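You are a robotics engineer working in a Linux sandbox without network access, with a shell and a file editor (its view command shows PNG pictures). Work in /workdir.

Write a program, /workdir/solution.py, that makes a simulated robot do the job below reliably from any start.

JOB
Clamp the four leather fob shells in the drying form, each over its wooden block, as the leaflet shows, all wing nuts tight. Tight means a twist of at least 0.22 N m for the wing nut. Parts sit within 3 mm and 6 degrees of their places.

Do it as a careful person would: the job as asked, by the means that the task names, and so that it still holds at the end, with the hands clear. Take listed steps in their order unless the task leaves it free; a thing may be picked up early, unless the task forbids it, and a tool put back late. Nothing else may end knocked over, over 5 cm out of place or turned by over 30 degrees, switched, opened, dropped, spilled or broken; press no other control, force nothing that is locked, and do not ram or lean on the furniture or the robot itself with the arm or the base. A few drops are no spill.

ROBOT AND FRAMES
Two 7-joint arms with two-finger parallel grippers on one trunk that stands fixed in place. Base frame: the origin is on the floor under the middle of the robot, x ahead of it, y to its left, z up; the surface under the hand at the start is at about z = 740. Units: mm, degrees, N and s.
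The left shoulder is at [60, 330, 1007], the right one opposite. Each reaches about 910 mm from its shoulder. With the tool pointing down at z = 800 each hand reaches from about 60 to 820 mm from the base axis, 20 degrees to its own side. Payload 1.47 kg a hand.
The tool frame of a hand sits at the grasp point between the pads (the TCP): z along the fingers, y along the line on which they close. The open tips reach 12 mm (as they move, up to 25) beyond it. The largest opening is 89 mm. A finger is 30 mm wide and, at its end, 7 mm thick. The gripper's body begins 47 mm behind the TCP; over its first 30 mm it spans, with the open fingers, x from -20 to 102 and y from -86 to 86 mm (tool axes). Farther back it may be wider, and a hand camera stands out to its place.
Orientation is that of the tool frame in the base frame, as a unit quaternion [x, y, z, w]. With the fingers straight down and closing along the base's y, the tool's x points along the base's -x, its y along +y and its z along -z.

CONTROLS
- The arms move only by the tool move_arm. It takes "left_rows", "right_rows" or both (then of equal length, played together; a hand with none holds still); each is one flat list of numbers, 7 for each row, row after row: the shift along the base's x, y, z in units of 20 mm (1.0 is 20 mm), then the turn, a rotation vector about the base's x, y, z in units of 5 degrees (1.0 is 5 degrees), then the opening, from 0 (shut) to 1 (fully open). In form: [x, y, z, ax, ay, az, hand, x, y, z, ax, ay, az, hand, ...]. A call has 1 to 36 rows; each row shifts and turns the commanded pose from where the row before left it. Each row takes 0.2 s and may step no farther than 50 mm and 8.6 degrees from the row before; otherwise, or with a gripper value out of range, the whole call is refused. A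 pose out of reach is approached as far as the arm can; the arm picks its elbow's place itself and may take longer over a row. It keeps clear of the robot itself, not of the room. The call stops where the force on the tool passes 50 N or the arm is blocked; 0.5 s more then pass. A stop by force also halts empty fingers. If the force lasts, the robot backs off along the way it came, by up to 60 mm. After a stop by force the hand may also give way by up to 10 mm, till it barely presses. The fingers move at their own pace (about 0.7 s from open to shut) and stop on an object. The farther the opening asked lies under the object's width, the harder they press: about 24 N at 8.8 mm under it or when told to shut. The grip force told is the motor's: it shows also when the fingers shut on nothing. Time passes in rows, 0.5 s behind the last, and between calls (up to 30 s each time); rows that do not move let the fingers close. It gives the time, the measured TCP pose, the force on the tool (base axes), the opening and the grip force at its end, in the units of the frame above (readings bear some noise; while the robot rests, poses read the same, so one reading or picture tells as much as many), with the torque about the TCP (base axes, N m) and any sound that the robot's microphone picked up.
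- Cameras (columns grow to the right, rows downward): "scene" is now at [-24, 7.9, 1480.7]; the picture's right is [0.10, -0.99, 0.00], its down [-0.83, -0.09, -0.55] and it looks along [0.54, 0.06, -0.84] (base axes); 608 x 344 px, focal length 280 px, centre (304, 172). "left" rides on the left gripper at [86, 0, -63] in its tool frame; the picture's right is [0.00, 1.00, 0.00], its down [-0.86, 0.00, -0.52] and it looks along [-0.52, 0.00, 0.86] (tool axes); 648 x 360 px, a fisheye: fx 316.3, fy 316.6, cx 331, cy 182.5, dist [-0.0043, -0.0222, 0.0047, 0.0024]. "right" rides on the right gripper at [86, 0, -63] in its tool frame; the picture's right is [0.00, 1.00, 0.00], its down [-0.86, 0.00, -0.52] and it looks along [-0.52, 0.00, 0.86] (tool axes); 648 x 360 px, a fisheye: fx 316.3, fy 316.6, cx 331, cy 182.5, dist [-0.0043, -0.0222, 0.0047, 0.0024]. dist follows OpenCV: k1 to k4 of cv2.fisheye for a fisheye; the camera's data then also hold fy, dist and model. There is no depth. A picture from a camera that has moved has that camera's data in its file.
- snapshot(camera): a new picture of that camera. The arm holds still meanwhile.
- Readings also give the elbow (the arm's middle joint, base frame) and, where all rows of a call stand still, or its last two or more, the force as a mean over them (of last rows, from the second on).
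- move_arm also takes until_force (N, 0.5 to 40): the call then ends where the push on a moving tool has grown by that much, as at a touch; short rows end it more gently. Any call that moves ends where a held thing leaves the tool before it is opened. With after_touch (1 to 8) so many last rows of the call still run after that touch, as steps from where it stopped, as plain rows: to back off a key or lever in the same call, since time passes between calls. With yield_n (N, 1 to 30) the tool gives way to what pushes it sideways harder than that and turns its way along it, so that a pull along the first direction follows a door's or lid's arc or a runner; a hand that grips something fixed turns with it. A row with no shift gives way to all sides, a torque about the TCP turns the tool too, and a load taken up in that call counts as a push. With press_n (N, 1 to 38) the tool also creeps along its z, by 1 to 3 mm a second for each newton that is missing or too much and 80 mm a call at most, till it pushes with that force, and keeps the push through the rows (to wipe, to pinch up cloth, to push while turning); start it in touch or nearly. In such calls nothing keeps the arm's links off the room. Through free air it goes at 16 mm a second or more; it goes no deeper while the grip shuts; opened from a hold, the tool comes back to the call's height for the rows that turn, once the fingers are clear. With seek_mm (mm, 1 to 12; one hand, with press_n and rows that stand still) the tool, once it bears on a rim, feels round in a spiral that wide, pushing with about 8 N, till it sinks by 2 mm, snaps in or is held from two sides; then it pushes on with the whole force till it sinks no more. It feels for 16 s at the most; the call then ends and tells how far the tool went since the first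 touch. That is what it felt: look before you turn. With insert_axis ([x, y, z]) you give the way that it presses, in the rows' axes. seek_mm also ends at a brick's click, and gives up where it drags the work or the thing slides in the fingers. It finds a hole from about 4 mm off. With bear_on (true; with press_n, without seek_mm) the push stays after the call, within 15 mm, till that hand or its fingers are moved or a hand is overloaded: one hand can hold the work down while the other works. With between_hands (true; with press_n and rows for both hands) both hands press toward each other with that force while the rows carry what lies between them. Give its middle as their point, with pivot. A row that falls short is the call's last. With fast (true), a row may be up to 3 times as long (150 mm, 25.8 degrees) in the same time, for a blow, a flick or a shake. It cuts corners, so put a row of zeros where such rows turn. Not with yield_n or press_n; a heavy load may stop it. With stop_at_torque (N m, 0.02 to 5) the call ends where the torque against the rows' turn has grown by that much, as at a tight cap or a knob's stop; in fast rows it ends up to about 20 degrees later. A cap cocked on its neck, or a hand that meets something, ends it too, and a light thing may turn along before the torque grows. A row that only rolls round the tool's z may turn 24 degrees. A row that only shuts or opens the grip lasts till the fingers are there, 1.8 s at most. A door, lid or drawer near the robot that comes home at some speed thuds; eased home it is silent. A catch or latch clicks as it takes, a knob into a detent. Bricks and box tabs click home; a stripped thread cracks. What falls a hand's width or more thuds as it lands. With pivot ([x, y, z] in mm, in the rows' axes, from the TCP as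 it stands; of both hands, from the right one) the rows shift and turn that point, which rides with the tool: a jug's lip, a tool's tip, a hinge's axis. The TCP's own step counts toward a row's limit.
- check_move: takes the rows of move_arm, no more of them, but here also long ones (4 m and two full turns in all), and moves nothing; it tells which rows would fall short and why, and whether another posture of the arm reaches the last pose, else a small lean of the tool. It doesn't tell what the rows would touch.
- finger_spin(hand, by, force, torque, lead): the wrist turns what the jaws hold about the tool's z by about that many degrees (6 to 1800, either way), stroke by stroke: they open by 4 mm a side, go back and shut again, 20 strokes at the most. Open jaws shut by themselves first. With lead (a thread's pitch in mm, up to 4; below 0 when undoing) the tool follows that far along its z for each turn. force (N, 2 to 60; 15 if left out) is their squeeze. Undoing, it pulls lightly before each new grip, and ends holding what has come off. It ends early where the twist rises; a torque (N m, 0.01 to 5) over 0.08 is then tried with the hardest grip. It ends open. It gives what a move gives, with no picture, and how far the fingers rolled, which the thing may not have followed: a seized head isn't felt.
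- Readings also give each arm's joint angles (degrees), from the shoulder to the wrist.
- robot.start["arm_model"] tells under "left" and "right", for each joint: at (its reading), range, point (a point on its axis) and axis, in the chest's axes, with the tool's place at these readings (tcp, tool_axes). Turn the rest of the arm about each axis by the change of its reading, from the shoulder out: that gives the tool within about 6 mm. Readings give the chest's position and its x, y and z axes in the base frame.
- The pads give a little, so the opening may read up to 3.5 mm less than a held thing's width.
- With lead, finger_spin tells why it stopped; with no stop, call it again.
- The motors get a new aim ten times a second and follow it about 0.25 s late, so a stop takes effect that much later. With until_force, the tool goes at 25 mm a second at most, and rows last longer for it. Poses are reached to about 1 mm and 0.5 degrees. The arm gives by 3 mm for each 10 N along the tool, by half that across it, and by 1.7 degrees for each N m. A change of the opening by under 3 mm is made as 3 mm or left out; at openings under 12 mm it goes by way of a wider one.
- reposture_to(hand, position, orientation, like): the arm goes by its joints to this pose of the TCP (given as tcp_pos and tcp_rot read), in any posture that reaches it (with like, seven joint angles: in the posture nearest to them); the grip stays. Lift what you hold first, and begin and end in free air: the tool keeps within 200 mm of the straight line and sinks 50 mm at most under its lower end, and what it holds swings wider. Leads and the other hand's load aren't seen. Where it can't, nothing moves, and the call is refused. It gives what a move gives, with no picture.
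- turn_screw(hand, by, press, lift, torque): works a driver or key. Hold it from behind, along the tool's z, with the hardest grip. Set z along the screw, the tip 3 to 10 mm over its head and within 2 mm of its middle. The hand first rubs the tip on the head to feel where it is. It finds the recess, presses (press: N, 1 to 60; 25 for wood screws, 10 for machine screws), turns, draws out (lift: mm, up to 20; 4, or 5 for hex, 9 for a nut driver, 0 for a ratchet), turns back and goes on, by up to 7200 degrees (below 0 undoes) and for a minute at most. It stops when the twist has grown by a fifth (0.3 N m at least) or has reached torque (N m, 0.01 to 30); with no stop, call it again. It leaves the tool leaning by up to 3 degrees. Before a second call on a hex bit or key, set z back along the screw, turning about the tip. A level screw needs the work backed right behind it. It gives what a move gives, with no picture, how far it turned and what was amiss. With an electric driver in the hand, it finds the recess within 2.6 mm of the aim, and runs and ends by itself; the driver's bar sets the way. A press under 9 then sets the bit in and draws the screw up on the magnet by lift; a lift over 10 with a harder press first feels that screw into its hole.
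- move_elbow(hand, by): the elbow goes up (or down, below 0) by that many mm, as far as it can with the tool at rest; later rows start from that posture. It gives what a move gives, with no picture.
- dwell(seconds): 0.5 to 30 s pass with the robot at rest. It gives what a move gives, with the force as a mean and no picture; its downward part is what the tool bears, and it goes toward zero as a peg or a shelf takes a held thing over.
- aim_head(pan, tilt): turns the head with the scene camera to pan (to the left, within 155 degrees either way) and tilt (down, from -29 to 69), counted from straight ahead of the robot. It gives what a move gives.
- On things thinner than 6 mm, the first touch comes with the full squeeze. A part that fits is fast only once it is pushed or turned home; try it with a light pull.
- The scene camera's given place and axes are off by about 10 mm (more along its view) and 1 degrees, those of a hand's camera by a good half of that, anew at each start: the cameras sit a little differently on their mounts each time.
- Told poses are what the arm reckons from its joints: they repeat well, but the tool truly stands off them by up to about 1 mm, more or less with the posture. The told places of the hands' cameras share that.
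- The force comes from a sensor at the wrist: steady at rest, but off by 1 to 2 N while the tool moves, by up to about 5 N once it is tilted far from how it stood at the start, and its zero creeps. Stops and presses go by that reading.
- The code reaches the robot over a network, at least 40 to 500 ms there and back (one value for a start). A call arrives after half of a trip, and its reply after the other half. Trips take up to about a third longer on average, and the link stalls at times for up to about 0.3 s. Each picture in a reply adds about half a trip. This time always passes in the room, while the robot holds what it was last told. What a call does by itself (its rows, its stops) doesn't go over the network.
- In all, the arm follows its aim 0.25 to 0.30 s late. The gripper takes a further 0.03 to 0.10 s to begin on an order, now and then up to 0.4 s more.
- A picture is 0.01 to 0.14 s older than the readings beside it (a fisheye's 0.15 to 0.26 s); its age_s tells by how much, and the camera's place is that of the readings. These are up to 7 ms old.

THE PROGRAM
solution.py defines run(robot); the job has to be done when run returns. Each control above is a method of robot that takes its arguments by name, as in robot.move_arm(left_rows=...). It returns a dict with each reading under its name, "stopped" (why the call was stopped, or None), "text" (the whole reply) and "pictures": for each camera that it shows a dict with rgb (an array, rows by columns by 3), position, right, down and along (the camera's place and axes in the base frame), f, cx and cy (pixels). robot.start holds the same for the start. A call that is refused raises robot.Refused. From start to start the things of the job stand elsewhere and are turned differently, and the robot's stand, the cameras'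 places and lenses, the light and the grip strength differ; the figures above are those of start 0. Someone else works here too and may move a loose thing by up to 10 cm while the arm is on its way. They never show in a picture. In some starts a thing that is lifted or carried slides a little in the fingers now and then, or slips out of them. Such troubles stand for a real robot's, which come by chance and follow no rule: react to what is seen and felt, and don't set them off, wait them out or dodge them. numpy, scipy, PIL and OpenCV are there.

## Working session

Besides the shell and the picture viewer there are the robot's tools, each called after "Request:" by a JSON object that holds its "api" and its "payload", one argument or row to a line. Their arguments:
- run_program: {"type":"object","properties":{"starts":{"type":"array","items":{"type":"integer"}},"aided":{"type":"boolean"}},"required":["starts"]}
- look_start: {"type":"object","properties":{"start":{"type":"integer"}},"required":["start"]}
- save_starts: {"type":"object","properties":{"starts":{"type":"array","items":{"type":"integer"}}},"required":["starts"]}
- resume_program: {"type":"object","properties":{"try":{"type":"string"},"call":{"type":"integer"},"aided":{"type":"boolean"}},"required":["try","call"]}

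Start 0 reads:
time_s: 0.0
left_tcp_pos: [433.1, 162.3, 1020.9]
left_tcp_rot: [0.0, 1.0, 0.0, 0.0]
left_ft_force: [0.0, 0.0, 0.0]
left_ft_torque: [0.0, 0.0, 0.0]
left_finger_gap: 88.9
left_grip_force: 0.1
left_joint angles: [39.6, -13.6, -13.8, 121.9, -3.4, 71.4, -152.8]
left_elbow: [53.0, 351.9, 1303.9]
right_tcp_pos: [412.5, -209.3, 1090.2]
right_tcp_rot: [-0.001, 1.0, 0.0, 0.0]
right_ft_force: [0.0, 0.0, 0.0]
right_ft_torque: [0.0, 0.0, 0.0]
right_finger_gap: 88.9
right_grip_force: 0.1
right_joint angles: [81.2, -33.2, -45.5, 115.9, -23.0, 88.9, -138.8]
right_elbow: [77.0, -463.8, 1272.0]
chest position: [-0.1, -0.1, 1007.0]
chest axes: [[1.0, 0.0004, 0.0], [-0.0004, 1.0, 0.0], [0.0, 0.0, 1.0]]
head pan, tilt: [5.8, 56.8]
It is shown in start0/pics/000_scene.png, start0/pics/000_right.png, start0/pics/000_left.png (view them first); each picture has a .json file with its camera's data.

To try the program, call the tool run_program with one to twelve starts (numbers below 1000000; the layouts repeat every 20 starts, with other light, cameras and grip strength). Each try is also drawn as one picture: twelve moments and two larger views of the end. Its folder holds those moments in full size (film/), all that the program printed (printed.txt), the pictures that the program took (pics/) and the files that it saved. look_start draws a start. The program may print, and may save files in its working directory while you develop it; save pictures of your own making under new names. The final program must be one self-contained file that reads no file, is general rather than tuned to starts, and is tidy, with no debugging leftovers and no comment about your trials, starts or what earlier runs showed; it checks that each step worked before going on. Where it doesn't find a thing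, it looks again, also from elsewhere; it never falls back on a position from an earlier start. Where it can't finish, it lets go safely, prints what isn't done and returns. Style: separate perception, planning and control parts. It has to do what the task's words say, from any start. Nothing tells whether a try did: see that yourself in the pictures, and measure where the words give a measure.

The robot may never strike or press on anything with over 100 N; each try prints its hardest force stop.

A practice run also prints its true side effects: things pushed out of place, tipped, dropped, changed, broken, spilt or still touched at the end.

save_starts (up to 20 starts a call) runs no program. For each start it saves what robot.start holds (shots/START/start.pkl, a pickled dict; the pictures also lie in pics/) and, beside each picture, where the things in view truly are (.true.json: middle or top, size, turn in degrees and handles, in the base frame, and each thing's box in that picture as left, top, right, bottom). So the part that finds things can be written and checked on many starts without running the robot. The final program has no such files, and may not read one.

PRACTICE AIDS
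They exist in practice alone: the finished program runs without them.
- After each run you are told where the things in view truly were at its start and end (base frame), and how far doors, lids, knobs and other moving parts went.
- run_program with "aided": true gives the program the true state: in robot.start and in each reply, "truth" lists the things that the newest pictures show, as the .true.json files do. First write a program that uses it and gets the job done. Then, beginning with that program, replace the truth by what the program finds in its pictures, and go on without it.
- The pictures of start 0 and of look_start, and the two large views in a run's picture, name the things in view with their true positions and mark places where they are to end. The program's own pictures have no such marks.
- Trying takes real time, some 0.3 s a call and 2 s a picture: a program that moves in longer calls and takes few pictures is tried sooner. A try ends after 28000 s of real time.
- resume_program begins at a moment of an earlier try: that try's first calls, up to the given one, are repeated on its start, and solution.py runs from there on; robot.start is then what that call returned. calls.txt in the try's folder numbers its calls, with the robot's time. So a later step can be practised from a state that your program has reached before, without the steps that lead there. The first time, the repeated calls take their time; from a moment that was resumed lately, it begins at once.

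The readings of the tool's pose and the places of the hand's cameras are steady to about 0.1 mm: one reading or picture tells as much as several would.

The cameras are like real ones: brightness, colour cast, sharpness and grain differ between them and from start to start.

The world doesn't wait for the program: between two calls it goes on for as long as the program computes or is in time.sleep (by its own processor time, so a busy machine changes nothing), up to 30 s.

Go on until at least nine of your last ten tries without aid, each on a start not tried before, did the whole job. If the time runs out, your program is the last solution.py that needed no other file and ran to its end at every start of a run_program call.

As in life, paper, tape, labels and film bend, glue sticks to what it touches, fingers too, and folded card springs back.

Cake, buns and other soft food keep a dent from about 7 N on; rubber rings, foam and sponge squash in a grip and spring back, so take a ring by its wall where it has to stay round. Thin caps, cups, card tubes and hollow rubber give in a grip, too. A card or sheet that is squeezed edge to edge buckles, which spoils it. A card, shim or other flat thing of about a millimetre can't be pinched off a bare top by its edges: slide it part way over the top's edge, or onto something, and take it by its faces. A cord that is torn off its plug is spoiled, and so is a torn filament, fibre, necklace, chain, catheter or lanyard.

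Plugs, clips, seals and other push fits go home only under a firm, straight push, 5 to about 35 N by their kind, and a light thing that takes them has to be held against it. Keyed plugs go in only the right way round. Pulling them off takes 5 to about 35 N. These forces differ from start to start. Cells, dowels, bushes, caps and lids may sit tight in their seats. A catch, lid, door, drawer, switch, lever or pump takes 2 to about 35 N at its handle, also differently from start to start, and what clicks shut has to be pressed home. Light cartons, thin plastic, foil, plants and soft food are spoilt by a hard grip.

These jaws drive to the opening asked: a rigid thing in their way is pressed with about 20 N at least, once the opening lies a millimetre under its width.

```bash
cd /workdir; ls -laR . | head -50; cat start0/pics/*.json; nproc; free -g; python3 -c "import numpy, scipy, cv2, PIL; print(numpy.__version__, scipy.__version__, cv2.__version__, PIL.__version__)"; python3 --version
```

```text
.:
total 16
drwxr-xr-x  4 agent agent 4096 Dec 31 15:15 .
drwxr-xr-x 22 root  root  4096 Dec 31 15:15 ..
drwxr-xr-x  2 agent agent 4096 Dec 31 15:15 pics
drwxr-xr-x  3 agent agent 4096 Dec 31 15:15 start0

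./pics:
total 8
drwxr-xr-x 2 agent agent 4096 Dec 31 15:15 .
drwxr-xr-x 4 agent agent 4096 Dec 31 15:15 ..

./start0:
total 12
drwxr-xr-x 3 agent agent 4096 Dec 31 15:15 .
drwxr-xr-x 4 agent agent 4096 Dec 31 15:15 ..
drwxr-xr-x 2 agent agent 4096 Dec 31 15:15 pics

./start0/pics:
total 1064
drwxr-xr-x 2 agent agent   4096 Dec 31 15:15 .
drwxr-xr-x 3 agent agent   4096 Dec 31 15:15 ..
-rw-r--r-- 1 agent agent    269 Jan  1  1970 000_left.json
-rw-r--r-- 1 agent agent 342766 Jan  1  1970 000_left.png
-rw-r--r-- 1 agent agent    272 Jan  1  1970 000_right.json
-rw-r--r-- 1 agent agent 370404 Jan  1  1970 000_right.png
-rw-r--r-- 1 agent agent    194 Jan  1  1970 000_scene.json
-rw-r--r-- 1 agent agent 350309 Jan  1  1970 000_scene.png
{"position": [346.7, 162.7, 1084.5], "right": [0.0001, 1.0, 0.0007], "down": [0.8562, -0.0004, 0.5166], "along": [0.5166, 0.0005, -0.8562], "f": 316.3, "cx": 331.0, "cy": 182.5, "fy": 316.6, "dist": [-0.0043, -0.0222, 0.0047, 0.0024], "model": "fisheye", "age_s": 0.17}{"position": [325.7, -208.8, 1152.6], "right": [-0.0014, 1.0, -0.0009], "down": [0.8562, 0.0017, 0.5166], "along": [0.5166, 0.0001, -0.8562], "f": 316.3, "cx": 331.0, "cy": 182.5, "fy": 316.6, "dist": [-0.0043, -0.0222, 0.0047, 0.0024], "model": "fisheye", "age_s": 0.238}{"position": [-24.0, 7.9, 1480.7], "right": [0.1017, -0.9948, 0.0], "down": [-0.8327, -0.0852, -0.5471], "along": [0.5442, 0.0557, -0.8371], "f": 279.5, "cx": 304.0, "cy": 172.0, "age_s": 0.123}2
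               total        used        free      shared  buff/cache   available
Mem:               3           0           3           0           0           3
Swap:              0           0           0
2.3.5 1.16.1 4.12.0 12.3.0
Python 3.13.15
```

View /workdir/start0/pics/000_scene.png

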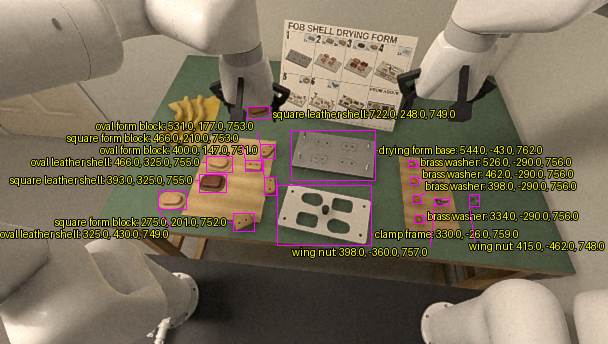

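View /workdir/start0/pics/000_right.png

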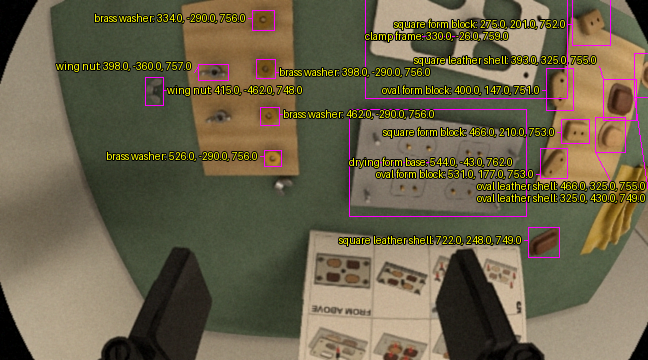

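View /workdir/start0/pics/000_left.png

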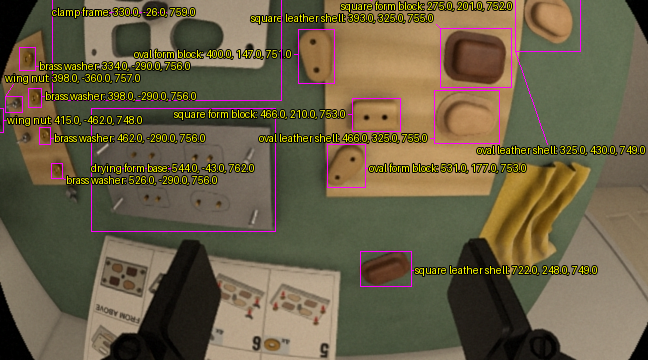

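Request:
{"api": "save_starts", "payload": {
  "starts": [0,1,2,3,4,5,6,7,8,9,10,11,12,13,14,15,16,17,18,19]
}}

```text
shots/0: start.pkl, pics/000_scene.true.json, pics/000_right.true.json, pics/000_left.true.json
shots/1: start.pkl, pics/000_scene.true.json, pics/000_right.true.json, pics/000_left.true.json
shots/2: start.pkl, pics/000_scene.true.json, pics/000_right.true.json, pics/000_left.true.json
shots/3: start.pkl, pics/000_scene.true.json, pics/000_right.true.json, pics/000_left.true.json
shots/4: start.pkl, pics/000_scene.true.json, pics/000_right.true.json, pics/000_left.true.json
shots/5: start.pkl, pics/000_scene.true.json, pics/000_right.true.json, pics/000_left.true.json
shots/6: start.pkl, pics/000_scene.true.json, pics/000_right.true.json, pics/000_left.true.json
shots/7: start.pkl, pics/000_scene.true.json, pics/000_right.true.json, pics/000_left.true.json
shots/8: start.pkl, pics/000_scene.true.json, pics/000_right.true.json, pics/000_left.true.json
shots/9: start.pkl, pics/000_scene.true.json, pics/000_right.true.json, pics/000_left.true.json
shots/10: start.pkl, pics/000_scene.true.json, pics/000_right.true.json, pics/000_left.true.json
shots/11: start.pkl, pics/000_scene.true.json, pics/000_right.true.json, pics/000_left.true.json
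shots/12: start.pkl, pics/000_scene.true.json, pics/000_right.true.json, pics/000_left.true.json
shots/13: start.pkl, pics/000_scene.true.json, pics/000_right.true.json, pics/000_left.true.json
shots/14: start.pkl, pics/000_scene.true.json, pics/000_right.true.json, pics/000_left.true.json
shots/15: start.pkl, pics/000_scene.true.json, pics/000_right.true.json, pics/000_left.true.json
shots/16: start.pkl, pics/000_scene.true.json, pics/000_right.true.json, pics/000_left.true.json
shots/17: start.pkl, pics/000_scene.true.json, pics/000_right.true.json, pics/000_left.true.json
shots/18: start.pkl, pics/000_scene.true.json, pics/000_right.true.json, pics/000_left.true.json
shots/19: start.pkl, pics/000_scene.true.json, pics/000_right.true.json, pics/000_left.true.json
```

```bash
cd /workdir; ls -R shots/0; cat shots/0/pics/000_scene.true.json; echo; python3 -c "
import pickle
d=pickle.load(open('shots/0/start.pkl','rb'))
for k,v in d.items():
    if k=='pictures':
        for c,p in v.items(): print(c,{a:(b if a!='rgb' else b.shape) for a,b in p.items()})
    else: print(k,':',v)
"
```

```text
shots/0:
pics
start.pkl

shots/0/pics:
000_left.json
000_left.png
000_left.true.json
000_right.json
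000_right.png
000_right.true.json
000_scene.json
000_scene.png
000_scene.true.json
{"time_s": 0.0, "things": [{"name": "drying form base", "centre": [544.0, -43.0, 762.0], "size": [260.0, 150.0, 45.0], "yaw": -95.0, "tilt": 0, "foot_top_z": [740.0, 785.0], "box": [291, 130, 375, 180]}, {"name": "oval form block", "centre": [400.0, 147.0, 751.0], "size": [56.0, 34.0, 14.0], "yaw": 6.0, "tilt": 14, "foot_top_z": [740.0, 763.0], "box": [264, 177, 276, 195]}, {"name": "square form block", "centre": [275.0, 201.0, 752.0], "size": [52.0, 33.0, 14.0], "yaw": 122.0, "tilt": 12, "foot_top_z": [739.0, 765.0], "box": [233, 213, 254, 231]}, {"name": "square form block", "centre": [466.0, 210.0, 753.0], "size": [52.0, 33.0, 14.0], "yaw": -88.0, "tilt": 0, "foot_top_z": [746.0, 760.0], "box": [245, 160, 263, 171]}, {"name": "oval form block", "centre": [531.0, 177.0, 753.0], "size": [56.0, 34.0, 14.0], "yaw": -36.0, "tilt": 0, "foot_top_z": [746.0, 760.0], "box": [260, 144, 275, 158]}, {"name": "oval leather shell", "centre": [466.0, 325.0, 755.0], "size": [81.0, 59.0, 17.0], "yaw": 90.0, "tilt": 0, "foot_top_z": [746.0, 763.0], "box": [206, 156, 232, 172]}, {"name": "square leather shell", "centre": [722.0, 248.0, 749.0], "size": [77.0, 58.0, 17.0], "yaw": 117.0, "tilt": 0, "foot_top_z": [740.0, 757.0], "box": [247, 106, 269, 118]}, {"name": "square leather shell", "centre": [393.0, 325.0, 755.0], "size": [77.0, 58.0, 17.0], "yaw": -90.0, "tilt": 0, "foot_top_z": [746.0, 763.0], "box": [199, 174, 226, 192]}, {"name": "oval leather shell", "centre": [325.0, 430.0, 749.0], "size": [81.0, 59.0, 17.0], "yaw": -92.0, "tilt": 0, "foot_top_z": [740.0, 757.0], "box": [158, 191, 186, 209]}, {"name": "clamp frame", "centre": [330.0, -26.0, 759.0], "size": [250.0, 135.0, 38.0], "yaw": -97.0, "tilt":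 0, "foot_top_z": [740.0, 778.0], "box": [277, 185, 371, 245]}, {"name": "brass washer", "centre": [334.0, -290.0, 756.0], "size": [24.0, 24.0, 4.0], "yaw": 90.0, "tilt": 0, "foot_top_z": [754.0, 758.0], "box": [414, 215, 423, 223]}, {"name": "brass washer", "centre": [398.0, -290.0, 756.0], "size": [24.0, 24.0, 4.0], "yaw": 90.0, "tilt": 0, "foot_top_z": [754.0, 758.0], "box": [412, 195, 421, 203]}, {"name": "brass washer", "centre": [462.0, -290.0, 756.0], "size": [24.0, 24.0, 4.0], "yaw": 90.0, "tilt": 0, "foot_top_z": [754.0, 758.0], "box": [410, 177, 418, 184]}, {"name": "brass washer", "centre": [526.0, -290.0, 756.0], "size": [24.0, 24.0, 4.0], "yaw": 90.0, "tilt": 0, "foot_top_z": [754.0, 758.0], "box": [408, 160, 416, 167]}, {"name": "wing nut", "centre": [415.0, -462.0, 748.0], "size": [38.0, 17.0, 22.0], "yaw": 164.0, "tilt": 90, "foot_top_z": [740.0, 757.0], "box": [469, 194, 479, 206]}, {"name": "wing nut", "centre": [398.0, -360.0, 757.0], "size": [38.0, 17.0, 22.0], "yaw": 82.0, "tilt": 0, "foot_top_z": [746.0, 768.0], "box": [434, 198, 449, 205]}]}
stopped : None
text : time_s: 0.0
left_tcp_pos: [433.1, 162.3, 1020.9]
left_tcp_rot: [0.0, 1.0, 0.0, 0.0]
left_ft_force: [0.0, 0.0, 0.0]
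left_ft_torque: [0.0, 0.0, 0.0]
left_finger_gap: 88.9
left_grip_force: 0.1
left_joint angles: [39.6, -13.6, -13.8, 121.9, -3.4, 71.4, -152.8]
left_elbow: [53.0, 351.9, 1303.9]
right_tcp_pos: [412.5, -209.3, 1090.2]
right_tcp_rot: [-0.001, 1.0, 0.0, 0.0]
right_ft_force: [0.0, 0.0, 0.0]
right_ft_torque: [0.0, 0.0, 0.0]
right_finger_gap: 88.9
right_grip_force: 0.1
right_joint angles: [81.2, -33.2, -45.5, 115.9, -23.0, 88.9, -138.8]
right_elbow: [77.0, -463.8, 1272.0]
chest position: [-0.1, -0.1, 1007.0]
chest axes: [[1.0, 0.0004, 0.0], [-0.0004, 1.0, 0.0], [0.0, 0.0, 1.0]]
head pan, tilt: [5.8, 56.8]
time_s : 0.0
left_tcp_pos : [433.1, 162.3, 1020.9]
left_tcp_rot : [0.0, 1.0, 0.0, 0.0]
left_ft_force : [0.0, 0.0, 0.0]
left_ft_torque : [0.0, 0.0, 0.0]
left_finger_gap : 88.9
left_grip_force : 0.1
left_joint angles : [39.6, -13.6, -13.8, 121.9, -3.4, 71.4, -152.8]
left_elbow : [53.0, 351.9, 1303.9]
right_tcp_pos : [412.5, -209.3, 1090.2]
right_tcp_rot : [-0.001, 1.0, 0.0, 0.0]
right_ft_force : [0.0, 0.0, 0.0]
right_ft_torque : [0.0, 0.0, 0.0]
right_finger_gap : 88.9
right_grip_force : 0.1
right_joint angles : [81.2, -33.2, -45.5, 115.9, -23.0, 88.9, -138.8]
right_elbow : [77.0, -463.8, 1272.0]
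chest position : [-0.1, -0.1, 1007.0]
chest axes : [[1.0, 0.0004, 0.0], [-0.0004, 1.0, 0.0], [0.0, 0.0, 1.0]]
head pan, tilt : [5.8, 56.8]
scene {'position': array([ -24. ,    7.9, 1480.7]), 'right': array([ 0.1017, -0.9948,  0.    ]), 'down': array([-0.8327, -0.0852, -0.5471]), 'along': array([ 0.5442,  0.0557, -0.8371]), 'f': 279.5, 'cx': 304.0, 'cy': 172.0, 'age_s': 0.123, 'rgb': (344, 608, 3)}
right {'position': array([ 325.7, -208.8, 1152.6]), 'right': array([-1.4e-03,  1.0e+00, -9.0e-04]), 'down': array([0.8562, 0.0017, 0.5166]), 'along': array([ 5.166e-01,  1.000e-04, -8.562e-01]), 'f': 316.3, 'cx': 331.0, 'cy': 182.5, 'fy': 316.6, 'dist': array([-0.0043, -0.0222,  0.0047,  0.0024]), 'model': 'fisheye', 'age_s': 0.238, 'rgb': (360, 648, 3)}
left {'position': array([ 346.7,  162.7, 1084.5]), 'right': array([1.e-04, 1.e+00, 7.e-04]), 'down': array([ 8.562e-01, -4.000e-04,  5.166e-01]), 'along': array([ 5.166e-01,  5.000e-04, -8.562e-01]), 'f': 316.3, 'cx': 331.0, 'cy': 182.5, 'fy': 316.6, 'dist': array([-0.0043, -0.0222,  0.0047,  0.0024]), 'model': 'fisheye', 'age_s': 0.17, 'rgb': (360, 648, 3)}
arm_model : {'left': {'at': [39.55, -13.63, -13.84, 121.9, -3.44, 71.42, -152.81], 'range': [[-175.0, 175.0], [-116.0, 118.0], [-175.0, 175.0], [-3.0, 181.0], [-175.0, 175.0], [-95.0, 178.0], [-175.0, 175.0]], 'point': [[60.0, 330.0, 0.0], [60.0, 330.0, 0.0], [6.8, 374.0, 284.7], [53.0, 352.1, 296.8], [365.8, 196.7, 260.7], [365.8, 196.7, 260.7], [433.3, 162.0, 163.7]], 'axis': [[0.0, 0.0, -1.0], [0.6368, 0.771, 0.0], [0.1817, -0.1501, -0.9718], [0.4391, 0.8967, -0.0564], [-0.843, 0.4329, 0.3192], [0.4569, 0.8895, 0.0004], [0.0004, -0.0007, 1.0]], 'slides': [False, False, False, False, False, False, False], 'tcp': [433.3, 162.1, 13.9], 'tool_axes': [[-1.0, -0.0001, 0.0004],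 [-0.0001, 1.0, 0.0007], [-0.0004, 0.0007, -1.0]]}, 'right': {'at': [81.16, -33.16, -45.45, 115.88, -22.96, 88.87, -138.8], 'range': [[-175.0, 175.0], [-116.0, 118.0], [-175.0, 175.0], [-3.0, 181.0], [-175.0, 175.0], [-95.0, 178.0], [-175.0, 175.0]], 'point': [[60.0, -330.0, 0.0], [60.0, -330.0, 0.0], [35.4, -488.4, 245.3], [77.1, -463.6, 265.4], [355.5, -259.5, 329.9], [355.5, -259.5, 329.9], [412.6, -209.4, 232.9]], 'axis': [[0.0, 0.0, 1.0], [-0.9881, 0.1536, 0.0], [-0.084, -0.5405, 0.8372], [-0.6016, 0.6973, 0.3898], [0.7514, 0.6595, -0.0201], [-0.6597, 0.7516, -0.0003], [-0.0001, -0.0005, -1.0]], 'slides': [False, False, False, False, False, False, False], 'tcp': [412.6, -209.5, 83.1], 'tool_axes': [[-1.0, -0.0013, 0.0001], [-0.0013, 1.0, -0.0005], [-0.0001, -0.0005, -1.0]]}}
```

```bash
cd /workdir; mkdir -p v; python3 -c "
from PIL import Image
for j in range(0,20,4):
    W=Image.new('RGB',(608*2*2//1,344*2*2))
    for i in range(4):
        im=Image.open(f'shots/{i+j}/pics/000_scene.png').crop((100,0,560,290)).resize((1216,688*1),Image.LANCZOS)
        W.paste(im,((i%2)*1216,(i//2)*688))
    W.resize((1824,1032)).save(f'v/sc{j}.png')
im=Image.open('shots/0/pics/000_scene.png').crop((260,10,440,140)).resize((1440,1040),Image.LANCZOS); im.save('v/leaf.png')
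"
```

```text
(no output)
```

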